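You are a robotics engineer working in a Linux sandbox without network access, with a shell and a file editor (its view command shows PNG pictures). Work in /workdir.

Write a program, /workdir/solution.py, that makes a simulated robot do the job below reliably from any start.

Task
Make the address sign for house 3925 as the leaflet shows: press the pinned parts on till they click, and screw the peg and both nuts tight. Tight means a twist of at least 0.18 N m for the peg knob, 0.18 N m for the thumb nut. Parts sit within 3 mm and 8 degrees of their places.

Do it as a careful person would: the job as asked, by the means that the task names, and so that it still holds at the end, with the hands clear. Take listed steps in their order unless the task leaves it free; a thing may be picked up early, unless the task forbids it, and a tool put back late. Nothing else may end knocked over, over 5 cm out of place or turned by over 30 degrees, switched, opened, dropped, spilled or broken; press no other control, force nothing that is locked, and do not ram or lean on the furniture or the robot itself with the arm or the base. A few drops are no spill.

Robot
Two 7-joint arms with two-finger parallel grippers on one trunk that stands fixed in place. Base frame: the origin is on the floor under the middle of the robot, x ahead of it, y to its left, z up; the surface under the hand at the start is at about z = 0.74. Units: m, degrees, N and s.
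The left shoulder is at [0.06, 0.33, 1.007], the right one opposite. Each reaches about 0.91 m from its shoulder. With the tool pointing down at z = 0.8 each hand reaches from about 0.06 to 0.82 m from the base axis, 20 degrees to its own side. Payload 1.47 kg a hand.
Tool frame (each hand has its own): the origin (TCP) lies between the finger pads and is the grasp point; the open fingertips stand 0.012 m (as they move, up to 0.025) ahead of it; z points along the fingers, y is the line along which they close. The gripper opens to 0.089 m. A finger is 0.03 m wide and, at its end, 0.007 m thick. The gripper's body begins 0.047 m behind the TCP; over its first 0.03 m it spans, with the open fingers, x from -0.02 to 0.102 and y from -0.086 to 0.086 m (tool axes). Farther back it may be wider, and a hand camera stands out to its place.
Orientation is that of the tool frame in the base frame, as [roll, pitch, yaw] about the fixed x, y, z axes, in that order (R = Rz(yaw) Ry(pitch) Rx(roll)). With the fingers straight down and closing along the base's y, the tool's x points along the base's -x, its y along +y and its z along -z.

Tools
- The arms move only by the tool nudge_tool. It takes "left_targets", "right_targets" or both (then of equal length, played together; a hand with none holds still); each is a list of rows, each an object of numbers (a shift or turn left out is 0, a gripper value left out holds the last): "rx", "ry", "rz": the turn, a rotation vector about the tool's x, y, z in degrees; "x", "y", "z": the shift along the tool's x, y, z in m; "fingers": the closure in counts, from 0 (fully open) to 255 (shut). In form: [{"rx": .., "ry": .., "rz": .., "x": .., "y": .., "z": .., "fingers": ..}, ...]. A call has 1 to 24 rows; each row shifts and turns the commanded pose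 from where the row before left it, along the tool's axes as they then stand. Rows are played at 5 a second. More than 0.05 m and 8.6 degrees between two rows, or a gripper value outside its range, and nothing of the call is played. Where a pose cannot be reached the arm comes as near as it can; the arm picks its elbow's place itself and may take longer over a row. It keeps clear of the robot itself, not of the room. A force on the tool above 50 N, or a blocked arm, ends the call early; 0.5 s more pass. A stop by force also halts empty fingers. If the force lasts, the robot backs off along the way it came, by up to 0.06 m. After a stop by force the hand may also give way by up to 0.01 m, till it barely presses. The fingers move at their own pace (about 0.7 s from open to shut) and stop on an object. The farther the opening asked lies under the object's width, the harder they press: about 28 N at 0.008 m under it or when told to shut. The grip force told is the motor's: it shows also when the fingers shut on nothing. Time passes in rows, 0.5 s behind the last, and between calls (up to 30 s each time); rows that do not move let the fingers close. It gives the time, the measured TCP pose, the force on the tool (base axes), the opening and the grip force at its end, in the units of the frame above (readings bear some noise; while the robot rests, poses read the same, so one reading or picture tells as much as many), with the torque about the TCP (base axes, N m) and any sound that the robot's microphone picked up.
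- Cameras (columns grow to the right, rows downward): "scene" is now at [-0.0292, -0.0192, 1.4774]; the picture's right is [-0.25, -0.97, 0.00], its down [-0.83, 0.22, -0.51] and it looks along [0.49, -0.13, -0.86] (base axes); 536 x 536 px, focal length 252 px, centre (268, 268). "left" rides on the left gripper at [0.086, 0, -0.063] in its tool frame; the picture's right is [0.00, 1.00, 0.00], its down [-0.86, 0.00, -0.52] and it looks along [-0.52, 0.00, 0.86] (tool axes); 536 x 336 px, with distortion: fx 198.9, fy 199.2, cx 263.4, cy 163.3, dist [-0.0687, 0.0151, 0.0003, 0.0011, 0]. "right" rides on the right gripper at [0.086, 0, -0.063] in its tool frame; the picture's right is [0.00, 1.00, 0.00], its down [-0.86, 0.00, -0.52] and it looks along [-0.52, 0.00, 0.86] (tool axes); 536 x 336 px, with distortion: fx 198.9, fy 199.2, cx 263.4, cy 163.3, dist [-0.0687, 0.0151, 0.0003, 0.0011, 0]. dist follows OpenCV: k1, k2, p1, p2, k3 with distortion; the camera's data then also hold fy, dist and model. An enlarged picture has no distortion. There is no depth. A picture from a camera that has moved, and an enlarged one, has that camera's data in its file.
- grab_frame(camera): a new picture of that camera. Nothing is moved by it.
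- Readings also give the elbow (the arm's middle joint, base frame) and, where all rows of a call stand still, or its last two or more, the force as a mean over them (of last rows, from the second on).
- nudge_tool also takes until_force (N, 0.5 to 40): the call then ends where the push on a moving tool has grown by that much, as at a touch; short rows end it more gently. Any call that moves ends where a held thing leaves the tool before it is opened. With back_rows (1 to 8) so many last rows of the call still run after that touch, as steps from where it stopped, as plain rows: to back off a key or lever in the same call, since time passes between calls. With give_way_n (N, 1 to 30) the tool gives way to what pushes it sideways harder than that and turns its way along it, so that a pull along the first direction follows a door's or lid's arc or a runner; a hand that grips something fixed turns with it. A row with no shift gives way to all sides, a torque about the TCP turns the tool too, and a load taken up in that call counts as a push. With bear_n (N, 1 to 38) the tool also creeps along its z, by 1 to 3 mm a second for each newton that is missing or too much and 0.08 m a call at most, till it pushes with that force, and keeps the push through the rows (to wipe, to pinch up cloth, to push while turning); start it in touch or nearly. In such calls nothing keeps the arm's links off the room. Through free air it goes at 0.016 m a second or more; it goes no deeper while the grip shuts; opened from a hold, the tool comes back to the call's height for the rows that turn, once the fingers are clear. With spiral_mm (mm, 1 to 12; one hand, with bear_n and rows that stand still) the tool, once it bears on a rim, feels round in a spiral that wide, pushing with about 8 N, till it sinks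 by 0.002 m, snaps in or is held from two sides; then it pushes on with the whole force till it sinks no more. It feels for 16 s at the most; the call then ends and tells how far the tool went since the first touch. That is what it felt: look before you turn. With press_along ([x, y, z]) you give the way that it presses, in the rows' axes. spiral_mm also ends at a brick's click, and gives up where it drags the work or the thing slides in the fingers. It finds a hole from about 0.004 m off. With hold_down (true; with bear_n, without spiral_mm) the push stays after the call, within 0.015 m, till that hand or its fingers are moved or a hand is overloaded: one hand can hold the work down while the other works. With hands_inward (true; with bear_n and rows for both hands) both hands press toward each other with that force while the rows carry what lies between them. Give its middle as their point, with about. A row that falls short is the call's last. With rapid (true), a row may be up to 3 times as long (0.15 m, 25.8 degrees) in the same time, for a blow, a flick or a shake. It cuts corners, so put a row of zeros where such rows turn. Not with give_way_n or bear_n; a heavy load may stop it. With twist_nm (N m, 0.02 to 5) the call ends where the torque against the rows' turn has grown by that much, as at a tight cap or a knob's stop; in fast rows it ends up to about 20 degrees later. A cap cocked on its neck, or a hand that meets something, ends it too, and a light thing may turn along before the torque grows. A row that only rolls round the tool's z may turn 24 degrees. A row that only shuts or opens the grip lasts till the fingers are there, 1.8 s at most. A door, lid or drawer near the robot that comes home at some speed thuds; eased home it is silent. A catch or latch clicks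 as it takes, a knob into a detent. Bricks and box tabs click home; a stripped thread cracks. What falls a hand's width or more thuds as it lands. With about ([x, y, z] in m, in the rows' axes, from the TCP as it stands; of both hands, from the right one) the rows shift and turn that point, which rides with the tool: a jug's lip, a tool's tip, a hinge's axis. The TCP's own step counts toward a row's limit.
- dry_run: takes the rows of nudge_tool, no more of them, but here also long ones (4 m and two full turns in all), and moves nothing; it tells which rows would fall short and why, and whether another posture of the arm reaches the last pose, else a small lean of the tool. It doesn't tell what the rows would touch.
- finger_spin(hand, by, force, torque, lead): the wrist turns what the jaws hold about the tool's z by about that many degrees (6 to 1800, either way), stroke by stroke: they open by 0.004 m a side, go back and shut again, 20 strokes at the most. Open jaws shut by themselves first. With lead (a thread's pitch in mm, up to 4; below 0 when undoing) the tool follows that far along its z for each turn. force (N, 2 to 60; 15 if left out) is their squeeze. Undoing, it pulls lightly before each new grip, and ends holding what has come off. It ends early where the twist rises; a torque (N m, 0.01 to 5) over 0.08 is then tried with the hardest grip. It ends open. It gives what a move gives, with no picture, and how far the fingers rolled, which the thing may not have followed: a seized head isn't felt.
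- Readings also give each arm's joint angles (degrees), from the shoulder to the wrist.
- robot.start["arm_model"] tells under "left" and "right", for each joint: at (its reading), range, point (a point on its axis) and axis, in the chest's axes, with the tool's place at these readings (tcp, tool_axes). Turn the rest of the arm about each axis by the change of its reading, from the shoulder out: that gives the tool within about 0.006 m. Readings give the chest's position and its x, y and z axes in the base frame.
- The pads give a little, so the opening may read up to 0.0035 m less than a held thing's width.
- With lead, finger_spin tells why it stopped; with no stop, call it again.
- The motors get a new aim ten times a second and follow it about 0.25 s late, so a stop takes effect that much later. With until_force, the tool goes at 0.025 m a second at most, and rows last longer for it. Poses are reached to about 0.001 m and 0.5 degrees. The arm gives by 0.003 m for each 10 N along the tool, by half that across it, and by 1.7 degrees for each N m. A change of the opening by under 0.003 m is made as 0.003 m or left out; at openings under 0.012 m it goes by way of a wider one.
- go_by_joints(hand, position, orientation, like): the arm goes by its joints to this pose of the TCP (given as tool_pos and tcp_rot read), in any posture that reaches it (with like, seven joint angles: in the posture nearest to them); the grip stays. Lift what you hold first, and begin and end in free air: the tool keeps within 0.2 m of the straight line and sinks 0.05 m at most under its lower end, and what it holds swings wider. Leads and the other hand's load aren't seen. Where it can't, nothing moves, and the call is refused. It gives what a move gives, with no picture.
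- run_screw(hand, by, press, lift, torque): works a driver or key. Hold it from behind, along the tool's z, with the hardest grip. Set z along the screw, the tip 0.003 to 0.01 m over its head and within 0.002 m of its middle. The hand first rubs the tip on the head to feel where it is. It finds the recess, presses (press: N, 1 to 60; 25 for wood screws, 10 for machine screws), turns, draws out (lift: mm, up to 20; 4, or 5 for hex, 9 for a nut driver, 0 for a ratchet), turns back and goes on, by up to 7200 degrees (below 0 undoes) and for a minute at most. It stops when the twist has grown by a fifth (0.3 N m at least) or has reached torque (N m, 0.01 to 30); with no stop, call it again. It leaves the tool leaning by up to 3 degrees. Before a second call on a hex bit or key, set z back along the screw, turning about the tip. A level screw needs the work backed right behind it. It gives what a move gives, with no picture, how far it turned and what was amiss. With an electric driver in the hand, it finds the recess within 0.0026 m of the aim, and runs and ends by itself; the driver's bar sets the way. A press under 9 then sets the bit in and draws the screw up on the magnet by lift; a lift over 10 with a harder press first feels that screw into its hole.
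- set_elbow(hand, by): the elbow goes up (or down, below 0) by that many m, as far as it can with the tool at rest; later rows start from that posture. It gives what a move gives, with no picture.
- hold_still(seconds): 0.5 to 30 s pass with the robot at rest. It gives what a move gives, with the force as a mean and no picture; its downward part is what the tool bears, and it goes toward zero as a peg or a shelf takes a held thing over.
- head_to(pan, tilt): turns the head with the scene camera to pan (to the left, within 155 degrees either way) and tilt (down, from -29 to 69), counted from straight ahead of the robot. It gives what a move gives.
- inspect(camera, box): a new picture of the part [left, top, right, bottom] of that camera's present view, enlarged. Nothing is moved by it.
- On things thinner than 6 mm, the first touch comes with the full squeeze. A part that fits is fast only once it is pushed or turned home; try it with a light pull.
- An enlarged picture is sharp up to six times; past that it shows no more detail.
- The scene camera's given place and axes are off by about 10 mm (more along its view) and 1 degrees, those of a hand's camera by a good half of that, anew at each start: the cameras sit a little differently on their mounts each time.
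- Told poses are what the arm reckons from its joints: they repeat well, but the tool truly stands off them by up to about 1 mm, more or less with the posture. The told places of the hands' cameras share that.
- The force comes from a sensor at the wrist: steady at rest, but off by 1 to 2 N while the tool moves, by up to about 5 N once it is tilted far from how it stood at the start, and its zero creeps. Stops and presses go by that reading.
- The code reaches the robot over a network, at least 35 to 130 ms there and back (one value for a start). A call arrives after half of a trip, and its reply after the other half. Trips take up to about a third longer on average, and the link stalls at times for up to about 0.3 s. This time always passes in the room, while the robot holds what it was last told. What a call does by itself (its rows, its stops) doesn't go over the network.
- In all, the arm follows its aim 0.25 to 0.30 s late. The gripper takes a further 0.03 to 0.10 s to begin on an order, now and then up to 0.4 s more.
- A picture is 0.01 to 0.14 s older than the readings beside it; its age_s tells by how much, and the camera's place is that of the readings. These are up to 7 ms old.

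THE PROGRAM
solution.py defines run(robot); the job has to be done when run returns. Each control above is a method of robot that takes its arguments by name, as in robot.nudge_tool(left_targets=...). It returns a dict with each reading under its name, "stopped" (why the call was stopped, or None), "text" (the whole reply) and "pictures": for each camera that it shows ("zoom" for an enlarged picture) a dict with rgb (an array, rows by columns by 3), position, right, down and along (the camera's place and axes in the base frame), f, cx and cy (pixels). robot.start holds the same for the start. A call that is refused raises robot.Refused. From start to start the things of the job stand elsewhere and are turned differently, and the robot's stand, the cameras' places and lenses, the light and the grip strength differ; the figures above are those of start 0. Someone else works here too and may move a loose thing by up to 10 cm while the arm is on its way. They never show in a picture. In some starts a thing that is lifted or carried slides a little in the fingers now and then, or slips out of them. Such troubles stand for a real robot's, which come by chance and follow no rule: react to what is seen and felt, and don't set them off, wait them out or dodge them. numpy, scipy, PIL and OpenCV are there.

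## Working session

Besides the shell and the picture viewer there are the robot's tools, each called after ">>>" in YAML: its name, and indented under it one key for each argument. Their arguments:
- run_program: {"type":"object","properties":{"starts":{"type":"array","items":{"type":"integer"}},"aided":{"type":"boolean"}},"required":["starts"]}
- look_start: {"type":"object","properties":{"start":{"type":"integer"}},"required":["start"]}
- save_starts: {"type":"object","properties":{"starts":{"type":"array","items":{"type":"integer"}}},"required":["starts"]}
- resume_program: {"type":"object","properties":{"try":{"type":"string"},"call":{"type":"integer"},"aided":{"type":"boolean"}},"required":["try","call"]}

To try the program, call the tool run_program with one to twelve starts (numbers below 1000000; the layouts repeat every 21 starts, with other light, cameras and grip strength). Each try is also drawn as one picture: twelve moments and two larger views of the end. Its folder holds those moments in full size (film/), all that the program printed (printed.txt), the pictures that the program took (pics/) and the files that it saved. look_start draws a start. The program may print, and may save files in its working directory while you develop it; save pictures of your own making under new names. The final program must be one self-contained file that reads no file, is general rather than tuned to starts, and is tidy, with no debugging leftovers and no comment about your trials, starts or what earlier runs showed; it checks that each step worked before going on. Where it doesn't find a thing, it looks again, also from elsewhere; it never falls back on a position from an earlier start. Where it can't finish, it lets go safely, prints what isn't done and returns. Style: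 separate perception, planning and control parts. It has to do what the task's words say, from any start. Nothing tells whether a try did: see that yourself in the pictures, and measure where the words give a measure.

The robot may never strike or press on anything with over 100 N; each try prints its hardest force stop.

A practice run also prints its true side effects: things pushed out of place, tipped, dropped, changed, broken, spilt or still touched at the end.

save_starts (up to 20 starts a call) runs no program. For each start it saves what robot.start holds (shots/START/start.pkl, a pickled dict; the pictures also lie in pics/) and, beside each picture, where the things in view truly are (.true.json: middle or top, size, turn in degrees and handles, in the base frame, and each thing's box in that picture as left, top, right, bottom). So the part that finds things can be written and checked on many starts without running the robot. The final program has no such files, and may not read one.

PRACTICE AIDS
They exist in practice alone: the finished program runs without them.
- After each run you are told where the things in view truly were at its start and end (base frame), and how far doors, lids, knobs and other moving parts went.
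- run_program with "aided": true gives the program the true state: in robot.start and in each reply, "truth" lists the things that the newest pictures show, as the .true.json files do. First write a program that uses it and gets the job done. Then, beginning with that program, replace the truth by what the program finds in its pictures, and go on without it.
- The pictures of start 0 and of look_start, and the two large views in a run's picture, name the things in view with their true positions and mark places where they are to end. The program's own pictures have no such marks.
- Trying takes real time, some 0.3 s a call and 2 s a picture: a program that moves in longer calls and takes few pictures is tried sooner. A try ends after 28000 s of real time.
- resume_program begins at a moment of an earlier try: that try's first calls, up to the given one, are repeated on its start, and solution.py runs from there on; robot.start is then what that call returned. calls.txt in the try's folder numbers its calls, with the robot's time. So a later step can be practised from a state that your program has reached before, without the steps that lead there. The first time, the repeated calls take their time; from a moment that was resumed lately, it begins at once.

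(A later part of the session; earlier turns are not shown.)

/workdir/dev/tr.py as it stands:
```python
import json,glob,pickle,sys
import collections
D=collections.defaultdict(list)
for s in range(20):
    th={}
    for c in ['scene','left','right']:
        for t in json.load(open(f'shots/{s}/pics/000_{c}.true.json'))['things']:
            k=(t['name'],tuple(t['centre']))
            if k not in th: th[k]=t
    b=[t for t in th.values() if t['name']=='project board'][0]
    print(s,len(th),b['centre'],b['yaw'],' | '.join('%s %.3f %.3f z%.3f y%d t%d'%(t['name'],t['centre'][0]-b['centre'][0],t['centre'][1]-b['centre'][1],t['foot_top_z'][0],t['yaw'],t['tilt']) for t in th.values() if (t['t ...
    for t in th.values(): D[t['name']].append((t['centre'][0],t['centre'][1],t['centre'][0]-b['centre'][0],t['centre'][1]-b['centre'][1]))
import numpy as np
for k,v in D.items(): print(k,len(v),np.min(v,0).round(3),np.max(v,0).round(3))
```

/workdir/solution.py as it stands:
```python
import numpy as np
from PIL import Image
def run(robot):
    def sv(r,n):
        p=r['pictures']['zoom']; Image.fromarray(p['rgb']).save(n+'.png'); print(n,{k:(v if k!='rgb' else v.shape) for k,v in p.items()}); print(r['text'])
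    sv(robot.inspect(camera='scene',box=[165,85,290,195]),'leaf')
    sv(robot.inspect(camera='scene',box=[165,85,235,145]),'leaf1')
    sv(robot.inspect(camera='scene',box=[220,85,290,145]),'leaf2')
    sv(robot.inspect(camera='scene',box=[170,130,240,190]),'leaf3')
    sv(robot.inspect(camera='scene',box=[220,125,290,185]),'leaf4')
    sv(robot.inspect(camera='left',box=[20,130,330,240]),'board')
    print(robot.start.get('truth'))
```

```bash
cd /workdir; ls -R runs/002_start0; cat runs/002_start0/calls.txt; head -c 1500 runs/002_start0/printed.txt; sed -i "s/b=\[t for t in th.values() if t\['name'\]=='project board'\]\[0\]/b=([t for t in th.values() if t['name']=='project board']+[{'centre':[0,0,0],'yaw':None}])[0]/" dev/tr.py; python3 dev/tr.py
```

```text
runs/002_start0:
board.png
calls.txt
film
film.png
leaf.png
leaf1.png
leaf2.png
leaf3.png
leaf4.png
pics
printed.txt
solution.py

runs/002_start0/film:
00_0s.png
01_0s.png
02_0s.png
03_0s.png
04_0s.png
05_0s.png
06_2s.png
07_2s.png
08_2s.png
09_2s.png
10_2s.png
11_2s.png

runs/002_start0/pics:
000_left.json
000_left.png
000_right.json
000_right.png
000_scene.json
000_scene.png
001_zoom.json
001_zoom.png
002_zoom.json
002_zoom.png
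003_zoom.json
003_zoom.png
004_zoom.json
004_zoom.png
005_zoom.json
005_zoom.png
006_zoom.json
006_zoom.png
1 0.1 s inspect
2 0.3 s inspect
3 0.7 s inspect
4 1.0 s inspect
5 1.3 s inspect
6 1.6 s inspect
leaf {'position': array([-0.0292, -0.0191,  1.4774]), 'right': array([-0.2547, -0.967 ,  0.    ]), 'down': array([-0.8312,  0.219 , -0.511 ]), 'along': array([ 0.4942, -0.1302, -0.8596]), 'f': 1078.4, 'cx': 441.7, 'cy': 816.9, 'age_s': 0.101, 'rgb': (536, 536, 3)}
4.29 times; it has an f, cx and cy of its own
leaf1 {'position': array([-0.0292, -0.0191,  1.4774]), 'right': array([-0.2548, -0.967 ,  0.    ]), 'down': array([-0.8312,  0.219 , -0.511 ]), 'along': array([ 0.4942, -0.1302, -0.8596]), 'f': 1925.8, 'cx': 788.7, 'cy': 1439.5, 'age_s': 0.081, 'rgb': (536, 536, 3)}
7.66 times; it has an f, cx and cy of its own
leaf2 {'position': array([-0.0292, -0.0191,  1.4774]), 'right': array([-0.2548, -0.967 ,  0.    ]), 'down': array([-0.8312,  0.219 , -0.511 ]), 'along': array([ 0.4942, -0.1302, -0.8596]), 'f': 1925.8, 'cx': 367.5, 'cy': 1439.5, 'age_s': 0.078, 'rgb': (536, 536, 3)}
7.66 times; it has an f, cx and cy of its own
leaf3 {'position': array([-0.0292, -0.0191,  1.4774]), 'right': array([-0.2548, -0.967 ,  0.    ]), 'down': array([-0.8312,  0.219 , -0.511 ]), 'along': array([ 0.4942, -0.1302, -0.8596]), 'f': 1925.8, 'cx': 750.4, 'cy': 1095.0, 'age_s': 0.069, 'rgb': (536, 536, 3)}
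7.66 times; it has an f, cx and cy of its own
leaf4 {'position': array([-0.0292, -0.0191,  1.4774]), 'right': array([-0.2548, -0.967 ,  0.    ]), 'down': array([-0.8312,  0.219 , -0.511 ]), 'along': array([ 0.4942, -0.1302, -0.8596]), 'f': 1925.8, 'cx': 367.5, 'cy': 1133.3, 'age_s': 0.089, 'rgb'0 16 [0.54, -0.13, 0.751] -90.0 planter frame 0.042 -0.463 z0.740 y18 t8 | thumb nut -0.186 0.098 z0.733 y-54 t40
1 16 [0.44, -0.08, 0.751] -90.0 planter frame 0.121 -0.468 z0.740 y-66 t10 | wooden daisy -0.022 -0.464 z0.740 y-69 t0
2 16 [0.59, -0.03, 0.751] -90.0 planter frame -0.010 -0.474 z0.740 y-8 t8 | thumb nut -0.186 0.178 z0.735 y-20 t39
3 16 [0.54, -0.13, 0.751] -90.0 
4 16 [0.59, -0.03, 0.751] -90.0 planter frame 0.094 -0.452 z0.740 y125 t11
5 16 [0.59, -0.03, 0.751] -90.0 wooden daisy -0.050 -0.453 z0.738 y167 t28
6 16 [0.44, -0.03, 0.751] -90.0 planter frame 0.113 -0.453 z0.740 y-73 t14
7 16 [0, 0, 0] None 
8 16 [0.59, 0.07, 0.751] -90.0 peg knob -0.183 0.043 z0.740 y18 t0 | thumb nut -0.186 0.101 z0.735 y-78 t45
9 16 [0.54, -0.08, 0.751] -90.0 planter frame 0.110 -0.451 z0.744 y31 t7 | wooden daisy -0.002 -0.461 z0.740 y-110 t0
10 16 [0.54, -0.08, 0.751] -90.0 
11 16 [0.59, -0.03, 0.751] -90.0 wooden daisy -0.091 -0.452 z0.736 y-147 t30 | thumb nut -0.186 -0.049 z0.736 y94 t39
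12 16 [0.59, 0.02, 0.751] -90.0 
13 16 [0.59, -0.08, 0.751] -90.0 planter frame 0.024 -0.488 z0.740 y89 t0
14 16 [0.49, -0.08, 0.751] -90.0 planter frame 0.100 -0.456 z0.744 y0 t7
15 16 [0.44, -0.03, 0.751] -90.0 wooden daisy -0.005 -0.468 z0.740 y-174 t0
16 16 [0.49, -0.13, 0.751] -90.0 
17 16 [0.49, -0.13, 0.751] -90.0 planter frame 0.095 -0.453 z0.742 y-152 t8
18 16 [0.49, -0.03, 0.751] -90.0 wooden daisy -0.071 -0.445 z0.734 y-41 t43 | thumb nut -0.186 -0.117 z0.734 y106 t40
19 16 [0.49, -0.08, 0.751] -90.0 planter frame 0.070 -0.483 z0.740 y120 t8
lantern ornament 20 [ 0.379  0.172 -0.061  0.172] [0.562 0.394 0.391 0.397]
hanger batten 20 [ 0.275  0.17  -0.173  0.274] [0.461 0.415 0.28  0.378]
planter frame 20 [ 0.553 -0.593 -0.01  -0.488] [ 0.702 -0.361  0.556 -0.38 ]
planter slat 40 [ 0.288 -0.543 -0.168 -0.418] [ 0.462 -0.054  0.312 -0.088]
digit five 20 [ 0.283 -0.01  -0.125  0.02 ] [0.549 0.287 0.283 0.31 ]
digit three 20 [ 0.386 -0.059 -0.085  0.071] [0.553 0.163 0.396 0.109]
digit two 20 [ 0.373 -0.134 -0.094 -0.034] [0.535 0.066 0.385 0.022]
digit nine 20 [ 0.385 -0.231 -0.074 -0.119] [ 0.549 -0.019  0.389 -0.085]
wooden daisy 60 [ 0.352 -0.567 -0.099 -0.468] [ 0.682 -0.125  0.387 -0.179]
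peg knob 20 [ 0.272  0.005 -0.183  0.043] [0.522 0.353 0.276 0.383]
thumb nut 40 [ 0.268 -0.171 -0.186 -0.137] [0.516 0.244 0.278 0.274]
project board 19 [ 0.44 -0.13  0.    0.  ] [0.59 0.07 0.   0.  ]
address plank 1 [ 0.525 -0.025  0.525 -0.025] [ 0.525 -0.025  0.525 -0.025]
```

View /workdir/runs/002_start0/leaf.png

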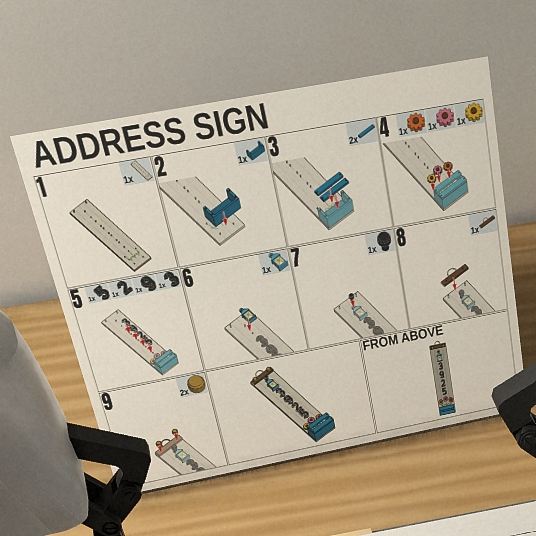

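View /workdir/runs/002_start0/board.png

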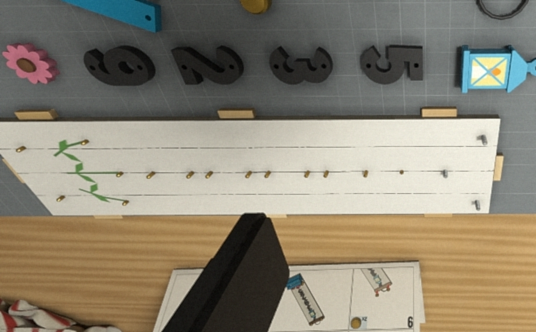

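```bash
cd /workdir; cat shots/7/pics/000_scene.true.json | python3 -m json.tool --compact | tr '}' '\n' | grep plank; grep -l plank shots/*/pics/*.true.json
```

```text
,{"name":"address plank","centre":[0.525,-0.025,0.769],"size":[0.61,0.151,0.028],"yaw":-90.0,"tilt":0,"foot_top_z":[0.755,0.783],"box":[180,228,334,273]
shots/7/pics/000_left.true.json
shots/7/pics/000_right.true.json
shots/7/pics/000_scene.true.json
```

```bash
cd /workdir; cat > dev/lib0.py <<'E'
import numpy as np, pickle, cv2
from PIL import Image
from scipy.spatial.transform import Rotation as Rot
def rpy(r): return Rot.from_euler('xyz',r,degrees=True).as_matrix()
def down(yaw=0,pitch=0):
    return Rot.from_euler('z',yaw,degrees=True).as_matrix()@Rot.from_euler('y',-pitch,degrees=True).as_matrix()@np.diag([-1.,1,-1])
class Arm:
    def __init__(s,robot,side):
        s.r=robot; s.side=side; s.upd(robot.start)
    def upd(s,r):
        s.last=r
        s.p=np.array(r[s.side+'_tool_pos']); s.R=rpy(r[s.side+'_tcp_rot']); return r
    def rows(s,p,R,step=0.045,ang=8):
        rv=Rot.from_matrix(s.R.T@R).as_rotvec(degrees=True)
        n=int(max(1,np.ceil(np.linalg.norm(p-s.p)/step),np.ceil(np.linalg.norm(rv)/ang)))
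        out=[];Rc=s.R
        for i in range(n):
            d=Rc.T@((p-s.p)/n)
            out.append(dict(x=d[0],y=d[1],z=d[2],rx=rv[0]/n,ry=rv[1]/n,rz=rv[2]/n))
            Rc=Rc@Rot.from_rotvec(rv/n,degrees=True).as_matrix()
        return [{k:float(v) for k,v in r.items()} for r in out]
    def go(s,p,R=None,step=0.045,**kw):
        p=np.array(p,float); R=s.R if R is None else R
        rows=s.rows(p,R,step)
        for i in range(0,len(rows),24):
            r=s.upd(s.r.nudge_tool(**{s.side+'_targets':rows[i:i+24]},**kw))
            if r['stopped']: print('STOP',r['stopped']); break
        print(s.side,'go',p,'->',s.p,r[s.side+'_tcp_rot'],r[s.side+'_joint angles'],'t',r['time'])
        return r
    def nudge(s,rows,**kw):
        return s.upd(s.r.nudge_tool(**{s.side+'_targets':rows},**kw))
PICS={}
def keep(n,p):
    PICS[n]=p; Image.fromarray(p['rgb']).save(n+'.png'); pickle.dump(p,open(n+'.pkl','wb'))
def zoom(robot,cam,box,n):
    r=robot.inspect(camera=cam,box=[int(b) for b in box]); keep(n,r['pictures']['zoom']); return r['pictures']['zoom']
def grab(robot,cam,n):
    r=robot.grab_frame(camera=cam); keep(n,r['pictures'][cam]); return r['pictures'][cam]
E
cat dev/lib0.py > solution.py; cat >> solution.py <<'E'
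def run(robot):
    L=Arm(robot,'left'); Rr=Arm(robot,'right')
    Rr.go([0.35,-0.4,1.07])
    r=L.go([0.62,0.02,1.0],down(0,35))
    print(r['text']); print(r.keys(), r['pictures'].keys())
    grab(robot,'left','leaf')
    for i in range(4):
        for j in range(3):
            zoom(robot,'left',[120+75*i,40+85*j,120+75*i+110,40+85*j+110],f'z{j}{i}')
E
```

```text
(no output)
```

>>> run_program:
  starts: [0]

```text
start 0: the program ran to its end; ended at 6 s after 15 calls; force stops 0; side effects: none; picture: runs/003_start0/film.png
truly, at the start (base frame, m): lantern ornament middle [0.49, 0.179, 0.765], turned -90.0 degrees; hanger batten middle [0.411, 0.17, 0.76], turned -180.0 degrees; planter frame middle [0.582, -0.593, 0.784], turned 18.0 degrees; planter slat middle [0.409, -0.24, 0.759], turned -22.0 degrees; planter slat middle [0.424, -0.478, 0.759], turned 3.0 degrees; digit five middle [0.486, 0.06, 0.76], turned -90.0 degrees; digit three middle [0.486, -0.037, 0.76], turned -90.0 degrees; digit two middle [0.485, -0.134, 0.76], turned -90.0 degrees; digit nine middle [0.485, -0.231, 0.76], turned -90.0 degrees; wooden daisy middle [0.482, -0.325, 0.762], turned -90.0 degrees; wooden daisy middle [0.482, -0.405, 0.762], turned -90.0 degrees; wooden daisy middle [0.482, -0.485, 0.762], turned -90.0 degrees; peg knob middle [0.393, 0.05, 0.771], turned -49.0 degrees; thumb nut middle [0.419, -0.066, 0.764], turned 73.0 degrees; thumb nut middle [0.354, -0.032, 0.752], turned -54.0 degrees; project board middle [0.54, -0.13, 0.751], turned -90.0 degrees
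truly, at the end (base frame, m): lantern ornament middle [0.49, 0.179, 0.765], turned -90.0 degrees; hanger batten middle [0.411, 0.17, 0.76], turned -180.0 degrees; planter frame middle [0.582, -0.593, 0.784], turned 18.0 degrees; planter slat middle [0.409, -0.24, 0.759], turned -22.0 degrees; planter slat middle [0.424, -0.478, 0.759], turned 3.0 degrees; digit five middle [0.486, 0.06, 0.76], turned -90.0 degrees; digit three middle [0.486, -0.037, 0.76], turned -90.0 degrees; digit two middle [0.485, -0.134, 0.76], turned -90.0 degrees; digit nine middle [0.485, -0.231, 0.76], turned -90.0 degrees; wooden daisy middle [0.482, -0.325, 0.762], turned -90.0 degrees; wooden daisy middle [0.482, -0.405, 0.762], turned -90.0 degrees; wooden daisy middle [0.482, -0.485, 0.762], turned -90.0 degrees; peg knob middle [0.393, 0.05, 0.771], turned -49.0 degrees; thumb nut middle [0.419, -0.066, 0.764], turned 73.0 degrees; thumb nut middle [0.354, -0.032, 0.752], turned -54.0 degrees; address plank middle [0.625, -0.125, 0.769], turned -90.0 degrees
right go [ 0.35 -0.4   1.07] -> [ 0.3502 -0.3995  1.07  ] [-180.0, 0.0, -180.0] [61.0, -59.7, -41.8, 128.1, -36.0, 101.2, -151.5] t 2.2
left go [0.62 0.02 1.  ] -> [0.6201 0.019  1.0004] [-179.9, 34.9, 179.9] [31.5, 13.7, 1.4, 105.7, -33.3, 34.8, -123.9] t 3.8
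time: 3.8
left_tool_pos: [0.6201, 0.019, 1.0004]
left_tcp_rot: [-179.9, 34.9, 179.9]
left_contact_force: [0.1, -1.1, 0.3]
left_moment: [0.14, 0.01, 0.09]
left_finger_gap: 0.0888
left_grip_force: 0.0
left_joint angles: [31.5, 13.7, 1.4, 105.7, -33.3, 34.8, -123.9]
left_elbow: [0.1621, 0.2659, 1.279]
right_tool_pos: [0.3502, -0.3995, 1.0699]
right_tcp_rot: [-180.0, 0.0, -180.0]
right_contact_force: [0.1, 0.1, 0.1]
right_moment: [-0.01, 0.0, 0.01]
right_finger_gap: 0.0888
right_grip_force: 0.1
right_joint angles: [60.9, -59.7, -41.8, 128.1, -36.0, 101.2, -151.5]
right_elbow: [-0.023, -0.5511, 1.188]
left joints allow a turn about the tool's z of: [50.0, -360.0]
chest position: [0.0001, -0.0001, 1.0069]
chest axes: [[1.0, 0.0, -0.0001], [0.0, 1.0, 0.0], [0.0001, 0.0, 1.0]]
head pan, tilt: [-14.8, 59.3]
dict_keys(['stopped', 'text', 'time', 'left_tool_pos', 'left_tcp_rot', 'left_contact_force', 'left_moment', 'left_finger_gap', 'left_grip_force', 'left_joint angles', 'left_elbow', 'right_tool_pos', 'right_tcp_rot', 'right_contact_force', 'right_moment', 'right_finger_gap', 'right_grip_force', 'right_joint angles', 'right_elbow', "left joints allow a turn about the tool's z of", 'chest position', 'chest axes', 'head pan, tilt', 'pictures']) dict_keys([])
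```

View /workdir/runs/003_start0/leaf.png

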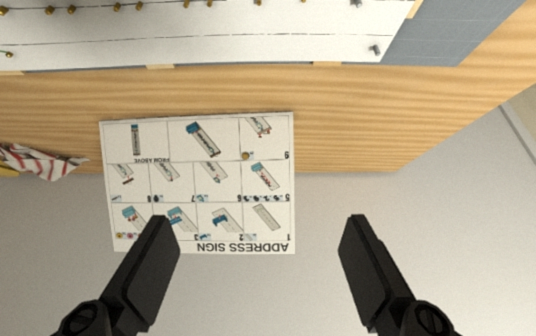

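```bash
cd /workdir; cat dev/lib0.py > solution.py; cat >> solution.py <<'E'
def run(robot):
    L=Arm(robot,'left'); Rr=Arm(robot,'right')
    Rr.go([0.35,-0.4,1.07])
    r=L.go([0.68,-0.11,1.05],down(0,30))
    grab(robot,'left','leaf')
    r=L.go([0.72,-0.11,1.05],down(0,25))
    grab(robot,'left','leafb')
    for i in range(4):
        for j in range(3):
            zoom(robot,'left',[120+70*i,40+60*j,120+70*i+90,40+60*j+90],f'z{j}{i}')
E
```

```text
(no output)
```

>>> run_program:
  starts: [0]

```text
start 0: the program ran to its end; ended at 10 s after 17 calls; force stops 0; side effects: none; picture: runs/004_start0/film.png
truly, at the start (base frame, m): lantern ornament middle [0.49, 0.179, 0.765], turned -90.0 degrees; hanger batten middle [0.411, 0.17, 0.76], turned -180.0 degrees; planter frame middle [0.582, -0.593, 0.784], turned 18.0 degrees; planter slat middle [0.409, -0.24, 0.759], turned -22.0 degrees; planter slat middle [0.424, -0.478, 0.759], turned 3.0 degrees; digit five middle [0.486, 0.06, 0.76], turned -90.0 degrees; digit three middle [0.486, -0.037, 0.76], turned -90.0 degrees; digit two middle [0.485, -0.134, 0.76], turned -90.0 degrees; digit nine middle [0.485, -0.231, 0.76], turned -90.0 degrees; wooden daisy middle [0.482, -0.325, 0.762], turned -90.0 degrees; wooden daisy middle [0.482, -0.405, 0.762], turned -90.0 degrees; wooden daisy middle [0.482, -0.485, 0.762], turned -90.0 degrees; peg knob middle [0.393, 0.05, 0.771], turned -49.0 degrees; thumb nut middle [0.419, -0.066, 0.764], turned 73.0 degrees; thumb nut middle [0.354, -0.032, 0.752], turned -54.0 degrees; project board middle [0.54, -0.13, 0.751], turned -90.0 degrees
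truly, at the end (base frame, m): lantern ornament middle [0.49, 0.179, 0.765], turned -90.0 degrees; hanger batten middle [0.411, 0.17, 0.76], turned -180.0 degrees; planter frame middle [0.582, -0.593, 0.784], turned 18.0 degrees; planter slat middle [0.409, -0.24, 0.759], turned -22.0 degrees; planter slat middle [0.424, -0.478, 0.759], turned 3.0 degrees; digit five middle [0.486, 0.06, 0.76], turned -90.0 degrees; digit three middle [0.486, -0.037, 0.76], turned -90.0 degrees; digit two middle [0.485, -0.134, 0.76], turned -90.0 degrees; digit nine middle [0.485, -0.231, 0.76], turned -90.0 degrees; wooden daisy middle [0.482, -0.325, 0.762], turned -90.0 degrees; wooden daisy middle [0.482, -0.405, 0.762], turned -90.0 degrees; wooden daisy middle [0.482, -0.485, 0.762], turned -90.0 degrees; peg knob middle [0.393, 0.05, 0.771], turned -49.0 degrees; thumb nut middle [0.419, -0.066, 0.764], turned 73.0 degrees; thumb nut middle [0.354, -0.032, 0.752], turned -54.0 degrees; address plank middle [0.625, -0.125, 0.769], turned -90.0 degrees
right go [ 0.35 -0.4   1.07] -> [ 0.3499 -0.3993  1.0697] [-180.0, 0.0, -180.0] [60.9, -59.7, -41.8, 128.2, -35.9, 101.2, -151.4] t 2.2
left go [ 0.68 -0.11  1.05] -> [ 0.6802 -0.11    1.0508] [179.8, 30.0, 179.7] [39.6, 46.7, 2.4, 44.8, -22.8, 66.6, -134.2] t 5.0
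left go [ 0.72 -0.11  1.05] -> [ 0.6914 -0.11    1.0482] [-179.7, 28.5, -179.9] [39.8, 63.0, 2.6, 15.5, -20.5, 79.4, -139.6] t 7.0
```

View /workdir/runs/004_start0/leafb.png

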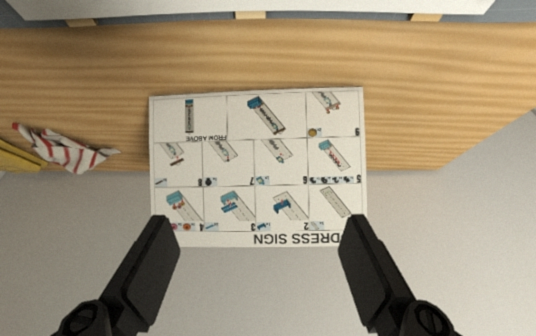

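```bash
cd /workdir/runs/004_start0; python3 - <<'E'
from PIL import Image
W=Image.new('RGB',(536*4,536*3))
for j in range(3):
  for i in range(4):
    im=Image.open(f'z{j}{i}.png'); W.paste(im,(536*i,536*j))
print(im.size)
W.rotate(180).save('/workdir/dev/m.png')
E
```

```text
(536, 332)
```

View /workdir/dev/m.png

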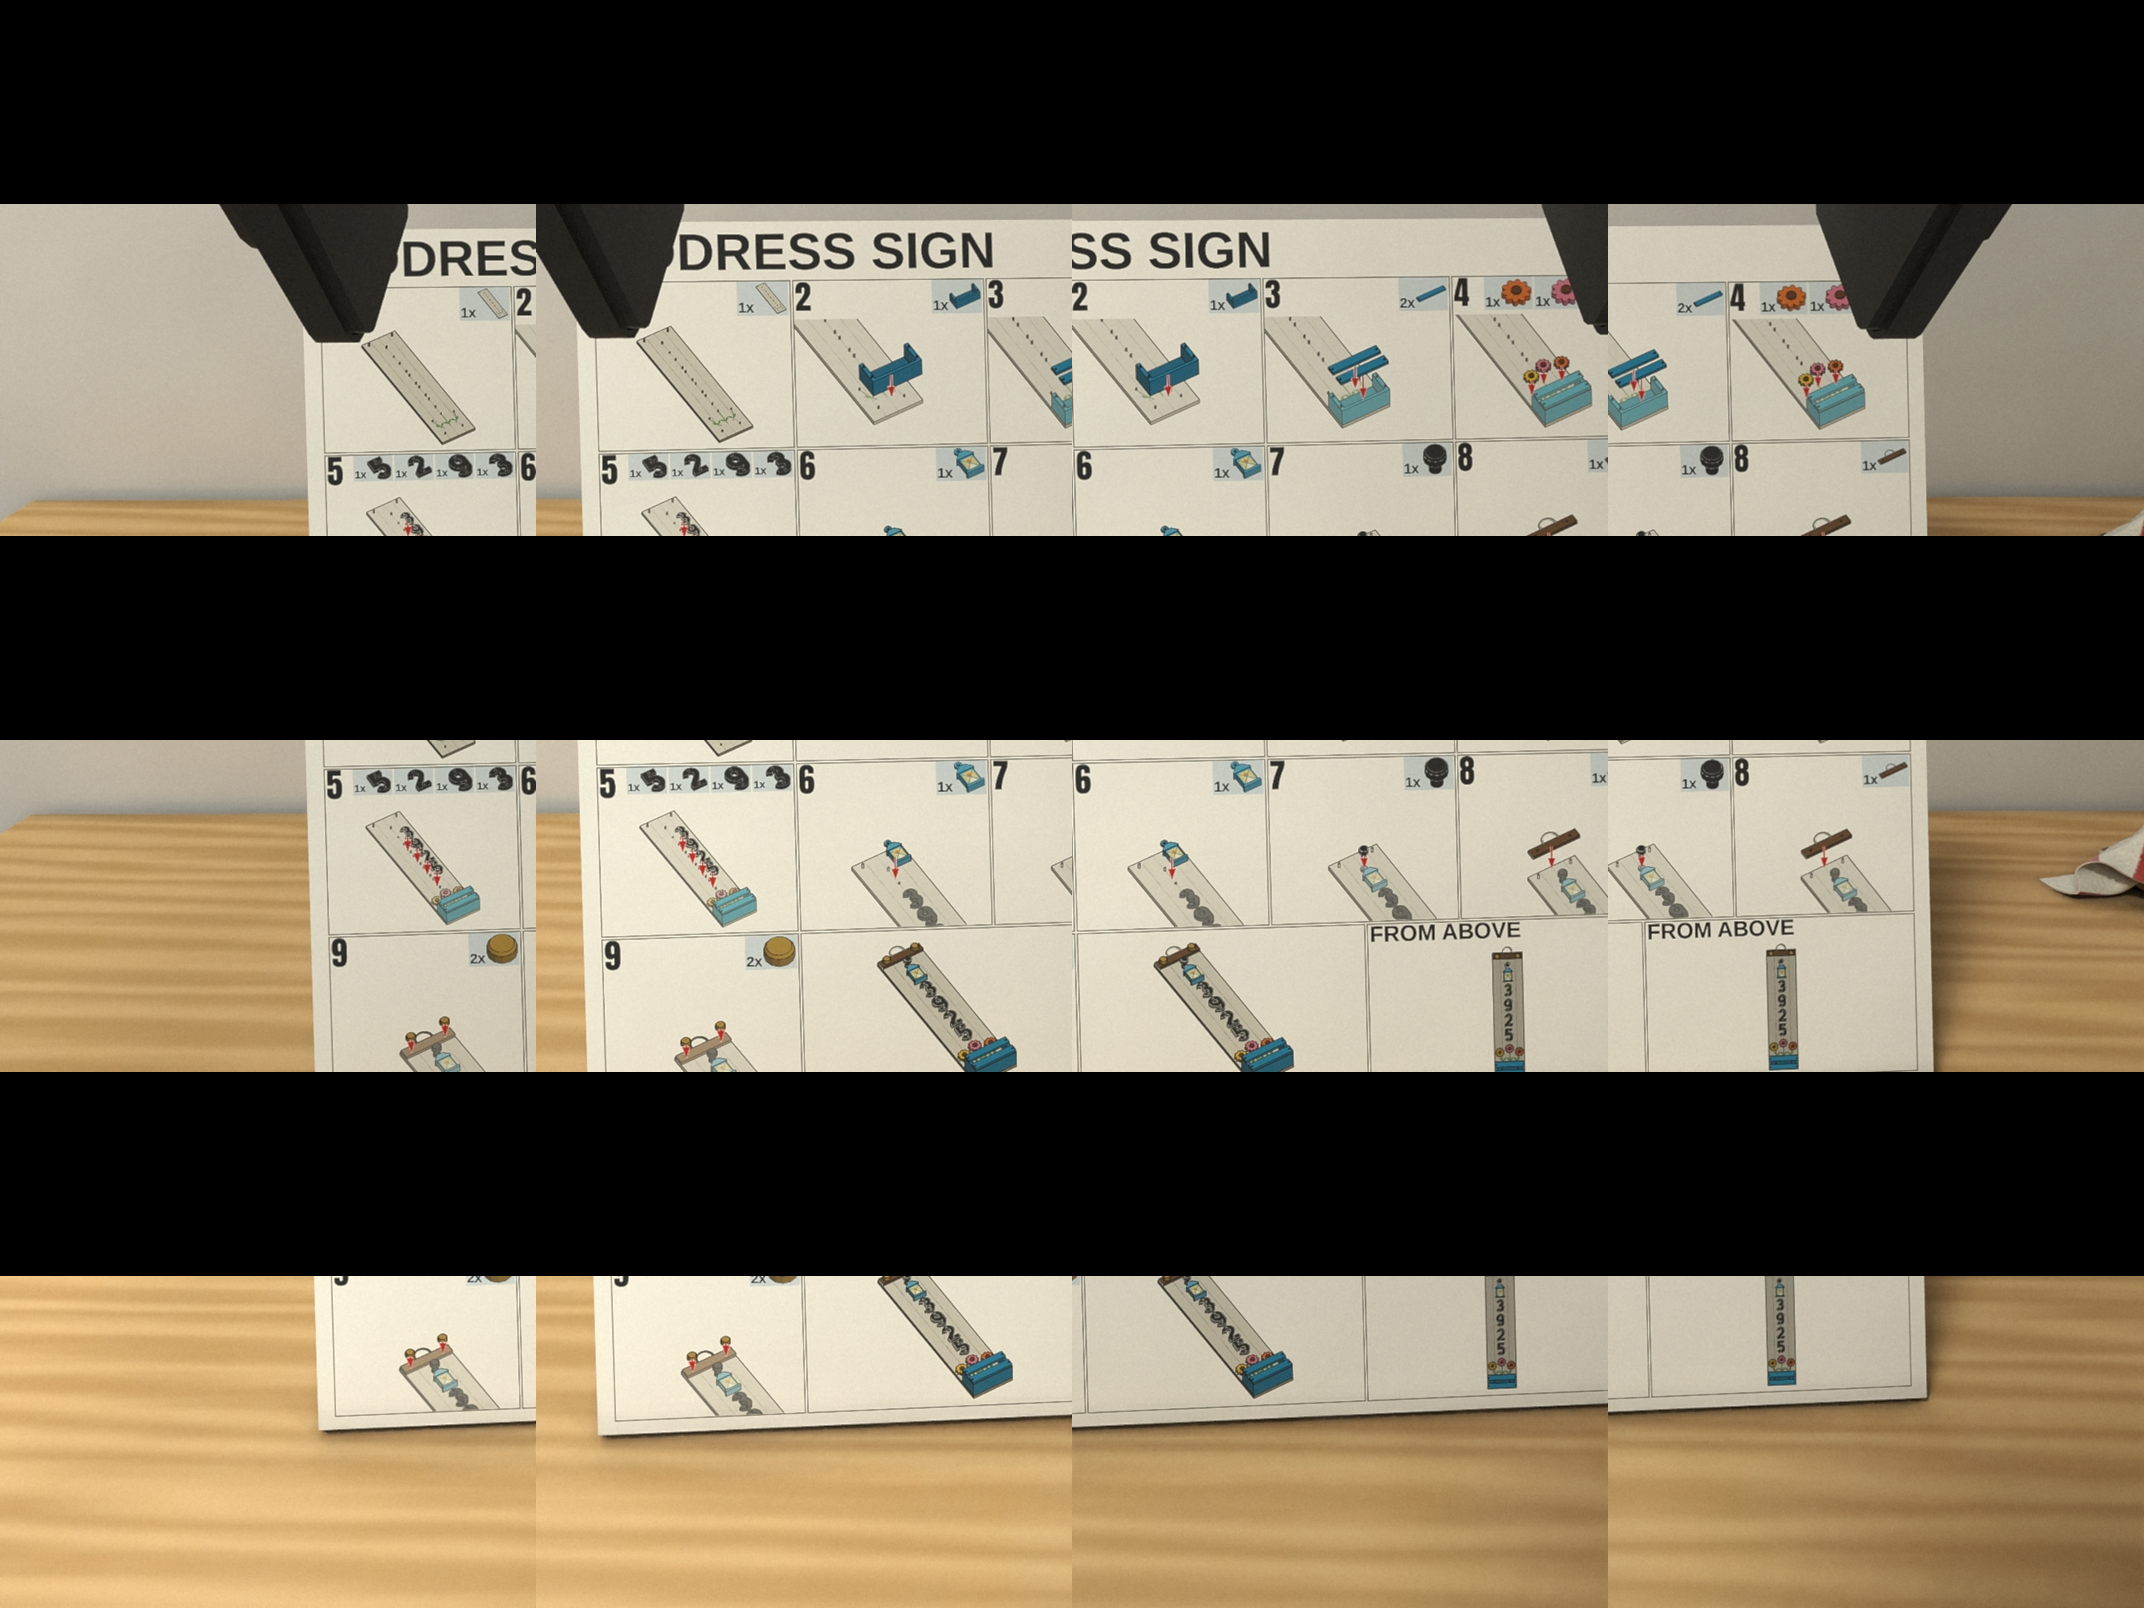

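```bash
cd /workdir; cat dev/lib0.py > solution.py; cat >> solution.py <<'E'
def proj(p,X):
    d=np.array(X)-p['position']; z=d@p['along']; x=d@p['right']/z; y=d@p['down']/z
    if 'dist' in p:
        k=p['dist']; r2=x*x+y*y; g=1+k[0]*r2+k[1]*r2*r2; x,y=x*g,y*g
    return p['cx']+p['f']*x,p['cy']+p.get('fy',p['f'])*y
def look(robot,A,X,n,yaw=0,pitch=-31,dist=0.17,w=0.15):
    R=down(yaw,pitch)
    ax=R@np.array([-0.5176,0,0.8557])
    cam=np.array(X)-ax*dist
    A.go(cam-R@np.array([0.086,0,-0.063]),R)
    p=grab(robot,A.side,n+'_w')
    u,v=proj(p,X); h=w/2/dist*199
    zoom(robot,A.side,[u-h,v-h*0.62,u+h,v+h*0.62],n)
def run(robot):
    L=Arm(robot,'left'); Rr=Arm(robot,'right')
    Rr.go([0.35,-0.45,1.07])
    r=L.go([0.68,-0.11,0.98],down(0,35))
    p=grab(robot,'left','leaf')
    L.go([0.5,0.1,1.0],down(0,0))
    for n,X in dict(lantern=[0.49,0.179,0.765],batten=[0.411,0.17,0.76],five=[0.486,0.06,0.76],three=[0.486,-0.037,0.76],peg=[0.393,0.05,0.771],nut=[0.419,-0.066,0.764],nut2=[0.354,-0.032,0.752],
        p0=[0.625,0.12,0.765],p1=[0.625,0.0,0.765]).items():
        look(robot,L,X,n,pitch=-10,dist=0.22,w=0.2 if n in('batten','p0','p1') else 0.11)
    L.go([0.4,0.3,1.05],down(0,0))
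    for n,X in dict(two=[0.485,-0.134,0.76],nine=[0.485,-0.231,0.76],slat=[0.409,-0.24,0.759],daisy=[0.482,-0.325,0.762],daisy2=[0.482,-0.405,0.762],
        p2=[0.625,-0.12,0.765],p3=[0.625,-0.24,0.765],p4=[0.625,-0.36,0.765],frame=[0.582,-0.593,0.81]).items():
        look(robot,Rr,X,n,pitch=-10,dist=0.22,w=0.2 if n in('slat','p2','p3','p4','frame') else 0.11)
    look(robot,Rr,[0.582,-0.593,0.8],'frame2',pitch=-31,dist=0.25,w=0.25)
    look(robot,Rr,[0.582,-0.593,0.8],'frame3',yaw=-60,pitch=10,dist=0.25,w=0.25)
E
```

```text
(no output)
```

>>> run_program:
  starts: [0]

```text
start 0: the program ran to its end; ended at 53 s after 65 calls; force stops 0; side effects: none; picture: runs/005_start0/film.png
truly, at the start (base frame, m): lantern ornament middle [0.49, 0.179, 0.765], turned -90.0 degrees; hanger batten middle [0.411, 0.17, 0.76], turned -180.0 degrees; planter frame middle [0.582, -0.593, 0.784], turned 18.0 degrees; planter slat middle [0.409, -0.24, 0.759], turned -22.0 degrees; planter slat middle [0.424, -0.478, 0.759], turned 3.0 degrees; digit five middle [0.486, 0.06, 0.76], turned -90.0 degrees; digit three middle [0.486, -0.037, 0.76], turned -90.0 degrees; digit two middle [0.485, -0.134, 0.76], turned -90.0 degrees; digit nine middle [0.485, -0.231, 0.76], turned -90.0 degrees; wooden daisy middle [0.482, -0.325, 0.762], turned -90.0 degrees; wooden daisy middle [0.482, -0.405, 0.762], turned -90.0 degrees; wooden daisy middle [0.482, -0.485, 0.762], turned -90.0 degrees; peg knob middle [0.393, 0.05, 0.771], turned -49.0 degrees; thumb nut middle [0.419, -0.066, 0.764], turned 73.0 degrees; thumb nut middle [0.354, -0.032, 0.752], turned -54.0 degrees; project board middle [0.54, -0.13, 0.751], turned -90.0 degrees
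truly, at the end (base frame, m): lantern ornament middle [0.49, 0.179, 0.765], turned -90.0 degrees; hanger batten middle [0.411, 0.17, 0.76], turned -180.0 degrees; planter frame middle [0.582, -0.593, 0.784], turned 18.0 degrees; planter slat middle [0.409, -0.24, 0.759], turned -22.0 degrees; planter slat middle [0.424, -0.478, 0.759], turned 3.0 degrees; digit five middle [0.486, 0.06, 0.76], turned -90.0 degrees; digit three middle [0.486, -0.037, 0.76], turned -90.0 degrees; digit two middle [0.485, -0.134, 0.76], turned -90.0 degrees; digit nine middle [0.485, -0.231, 0.76], turned -90.0 degrees; wooden daisy middle [0.482, -0.325, 0.762], turned -90.0 degrees; wooden daisy middle [0.482, -0.405, 0.762], turned -90.0 degrees; wooden daisy middle [0.482, -0.485, 0.762], turned -90.0 degrees; peg knob middle [0.393, 0.05, 0.771], turned -49.0 degrees; thumb nut middle [0.419, -0.066, 0.764], turned 73.0 degrees; thumb nut middle [0.354, -0.032, 0.752], turned -54.0 degrees; yellow t-shirt middle [0.717, -0.729, 0.774], its own corners (two of the hem, then the upper outer ends) [[0.814, -0.697, 0.743], [0.722, -0.694, 0.741], [0.648, -0.657, 0.744], [0.751, -0.824, 0.741]], the middle of its top edge [0.622, -0.77, 0.751], 23% lying open
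.0492 0.8996] [-179.9, -9.8, -179.7] [28.0, 3.0, 9.9, 123.9, 6.4, 61.0, -145.2] t 17.4
left go [ 0.41330157 -0.066       0.89219103] -> [ 0.4136 -0.0665  0.891 ] [179.9, -10.1, 179.9] [33.7, 21.7, 13.5, 101.1, 2.5, 64.8, -134.7] t 19.1
left go [ 0.34830157 -0.032       0.88019103] -> [ 0.3482 -0.0319  0.8807] [-179.9, -9.9, 179.9] [33.2, 9.7, 15.7, 119.6, 5.8, 57.8, -134.7] t 20.7
left go [0.61930157 0.12       0.89319103] -> [0.6194 0.1203 0.8929] [-179.9, -10.1, 179.8] [17.1, 36.8, 3.1, 76.1, 1.7, 76.7, -161.0] t 23.1
left go [0.61930157 0.         0.89319103] -> [0.6195 0.0009 0.8936] [179.8, -9.9, -179.8] [25.9, 50.9, 5.8, 52.5, 0.3, 85.5, -150.0] t 24.7
left go [0.4  0.3  1.05] -> [0.4006 0.2994 1.0492] [-179.9, 0.0, -179.7] [12.5, -27.0, -6.0, 128.9, -2.7, 77.9, -172.0] t 28.3
right go [ 0.47930157 -0.134       0.88819103] -> [ 0.4792 -0.1353  0.8886] [-179.9, -10.1, 180.0] [136.7, -32.5, -104.3, 114.5, -28.1, 68.9, -134.6] t 31.5
right go [ 0.47930157 -0.231       0.88819103] -> [ 0.4787 -0.231   0.8871] [179.9, -9.9, -179.9] [116.6, -29.7, -96.9, 121.4, -28.1, 67.7, -145.1] t 33.1
right go [ 0.40330157 -0.24        0.88719103] -> [ 0.4041 -0.2398  0.8878] [-180.0, -9.7, 180.0] [90.8, -30.8, -72.6, 137.0, -28.0, 65.9, -142.3] t 34.5
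right go [ 0.47630157 -0.325       0.89019103] -> [ 0.4762 -0.3251  0.8893] [179.9, -10.1, -179.9] [100.4, -30.4, -92.3, 123.6, -30.5, 69.4, -155.0] t 36.1
right go [ 0.47630157 -0.405       0.89019103] -> [ 0.4754 -0.4045  0.8914] [179.9, -9.9, -179.9] [91.6, -32.7, -92.4, 122.1, -34.2, 71.6, -162.9] t 37.5
right go [ 0.61930157 -0.12        0.89319103] -> [ 0.6212 -0.1226  0.891 ] [-179.9, -10.2, 179.8] [163.0, -53.0, -119.6, 73.6, -38.6, 85.7, -139.3] t 40.9
right go [ 0.61930157 -0.24        0.89319103] -> [ 0.6192 -0.2375  0.8938] [-179.9, -10.2, 179.8] [146.5, -48.0, -117.3, 83.8, -37.8, 83.2, -147.9] t 43.3
right go [ 0.61930157 -0.36        0.89319103] -> [ 0.6191 -0.36    0.8925] [179.9, -9.9, -179.9] [133.5, -46.7, -117.0, 86.2, -38.9, 82.6, -159.4] t 45.0
right go [ 0.57630157 -0.593       0.93819103] -> [ 0.5762 -0.5932  0.9387] [179.9, -9.9, -179.9] [110.3, -62.6, -94.3, 74.4, -61.6, 103.3, -175.5] t 47.4
right go [ 0.62253106 -0.593       0.95172063] -> [ 0.5874 -0.5938  0.9423] [-179.9, -15.3, 179.7] [122.6, -79.4, -71.7, 59.4, -88.7, 126.3, -175.4] t 49.6
right go [ 0.54752575 -0.53328884  0.94109578] -> [ 0.5473 -0.5335  0.9402] [179.9, 9.9, 119.9] [99.1, -90.6, -63.7, 108.6, -92.6, 114.5, -95.1] t 52.4
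```

```bash
cd /workdir; cat > dev/mont.py <<'E'
import sys
from PIL import Image, ImageDraw
def mont(files,cols=3,out='/workdir/dev/m.png',rot=0,scale=1):
    ims=[Image.open(f).convert('RGB') for f in files]
    ims=[i.resize((int(i.width*scale),int(i.height*scale)),Image.LANCZOS) for i in ims] if scale!=1 else ims
    w=max(i.width for i in ims);h=max(i.height for i in ims)
    W=Image.new('RGB',(w*cols,h*((len(ims)+cols-1)//cols)))
    for k,im in enumerate(ims):
        im=im.rotate(rot); ImageDraw.Draw(im).text((3,3),files[k].split('/')[-1],fill=(255,0,0)); W.paste(im,((k%cols)*w,(k//cols)*h))
    W.save(out)
if __name__=='__main__': mont(sys.argv[2:],int(sys.argv[1]))
E
cd runs/005_start0; python3 ../../dev/mont.py 3 lantern.png batten.png five.png three.png two.png nine.png peg.png nut.png nut2.png slat.png daisy.png daisy2.png
```

```text
(no output)
```

View /workdir/dev/m.png

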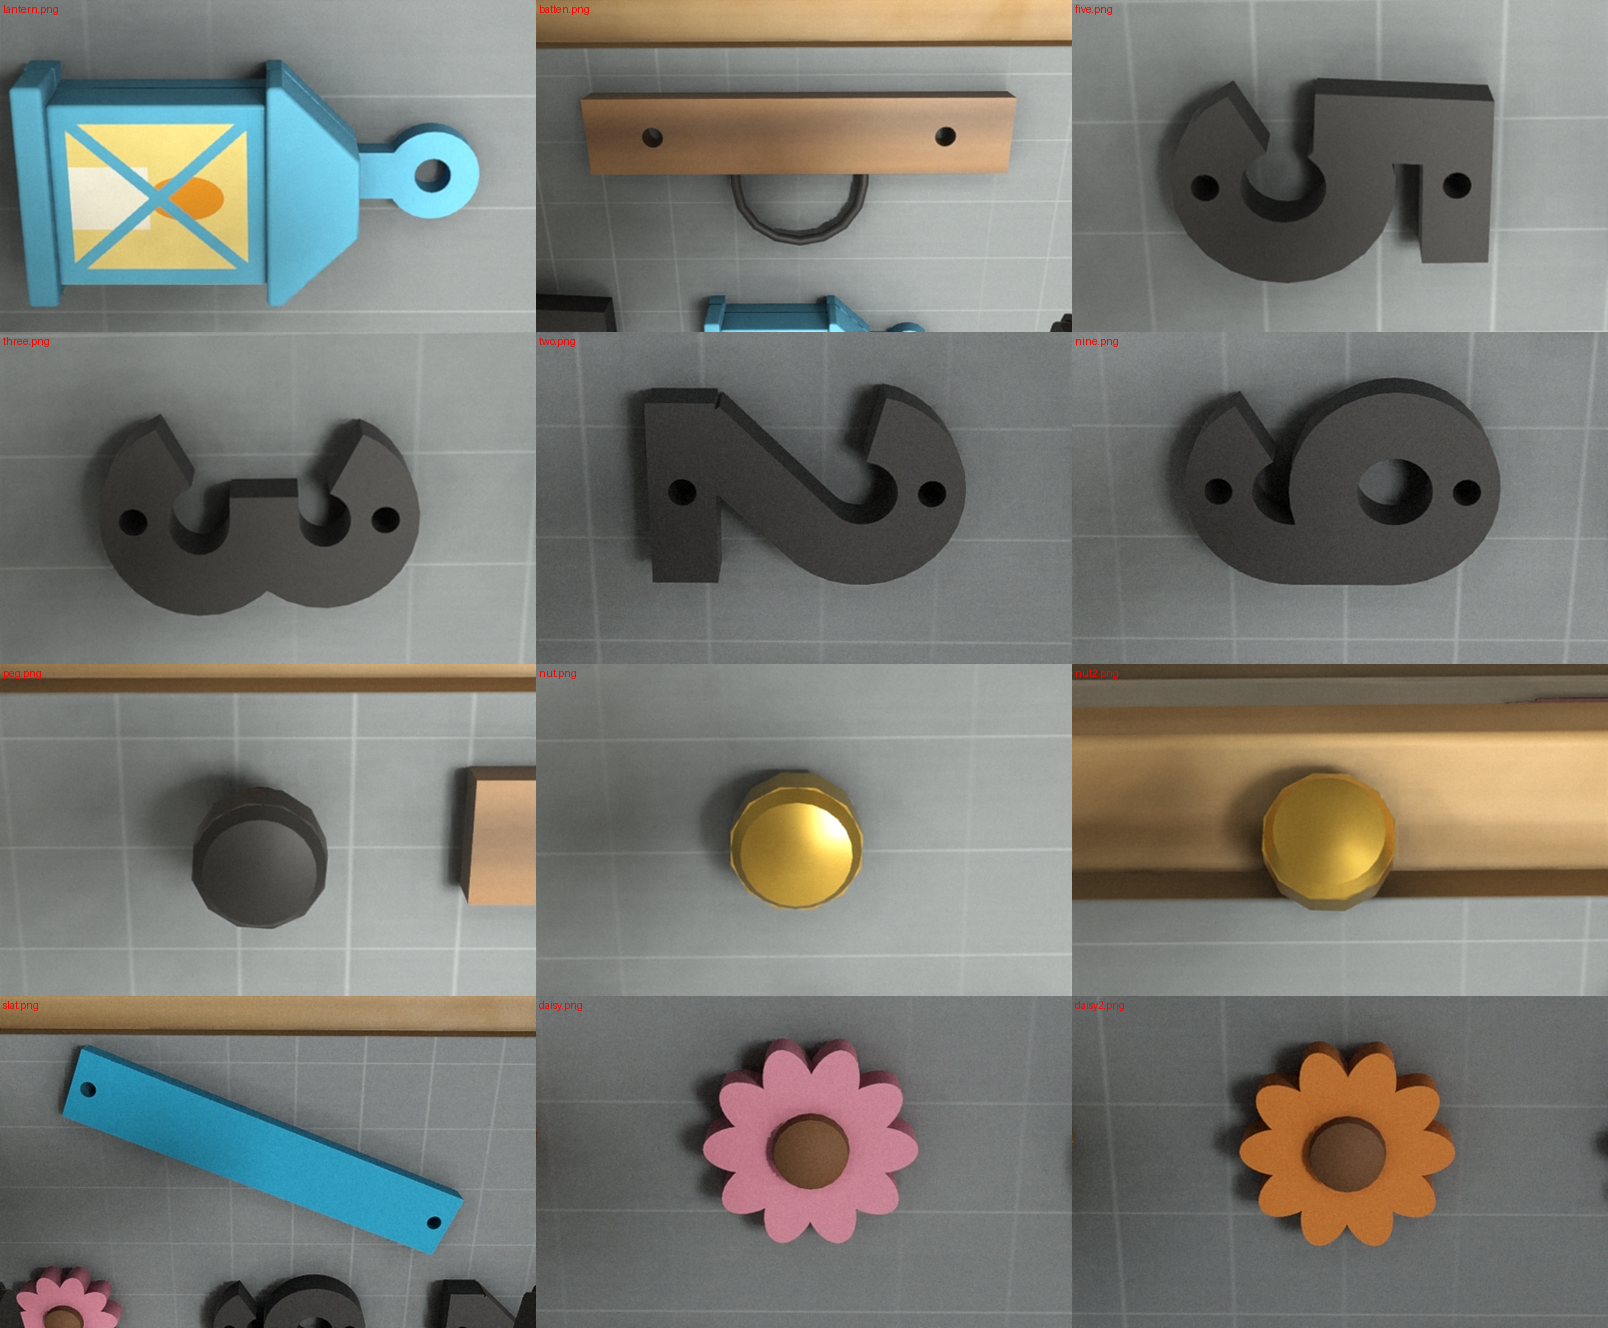

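```bash
cd /workdir/runs/005_start0; python3 ../../dev/mont.py 3 p0.png p1.png p2.png p3.png p4.png frame.png frame2.png frame3.png frame3_w.png p0_w.png p4_w.png leaf.png
```

```text
(no output)
```

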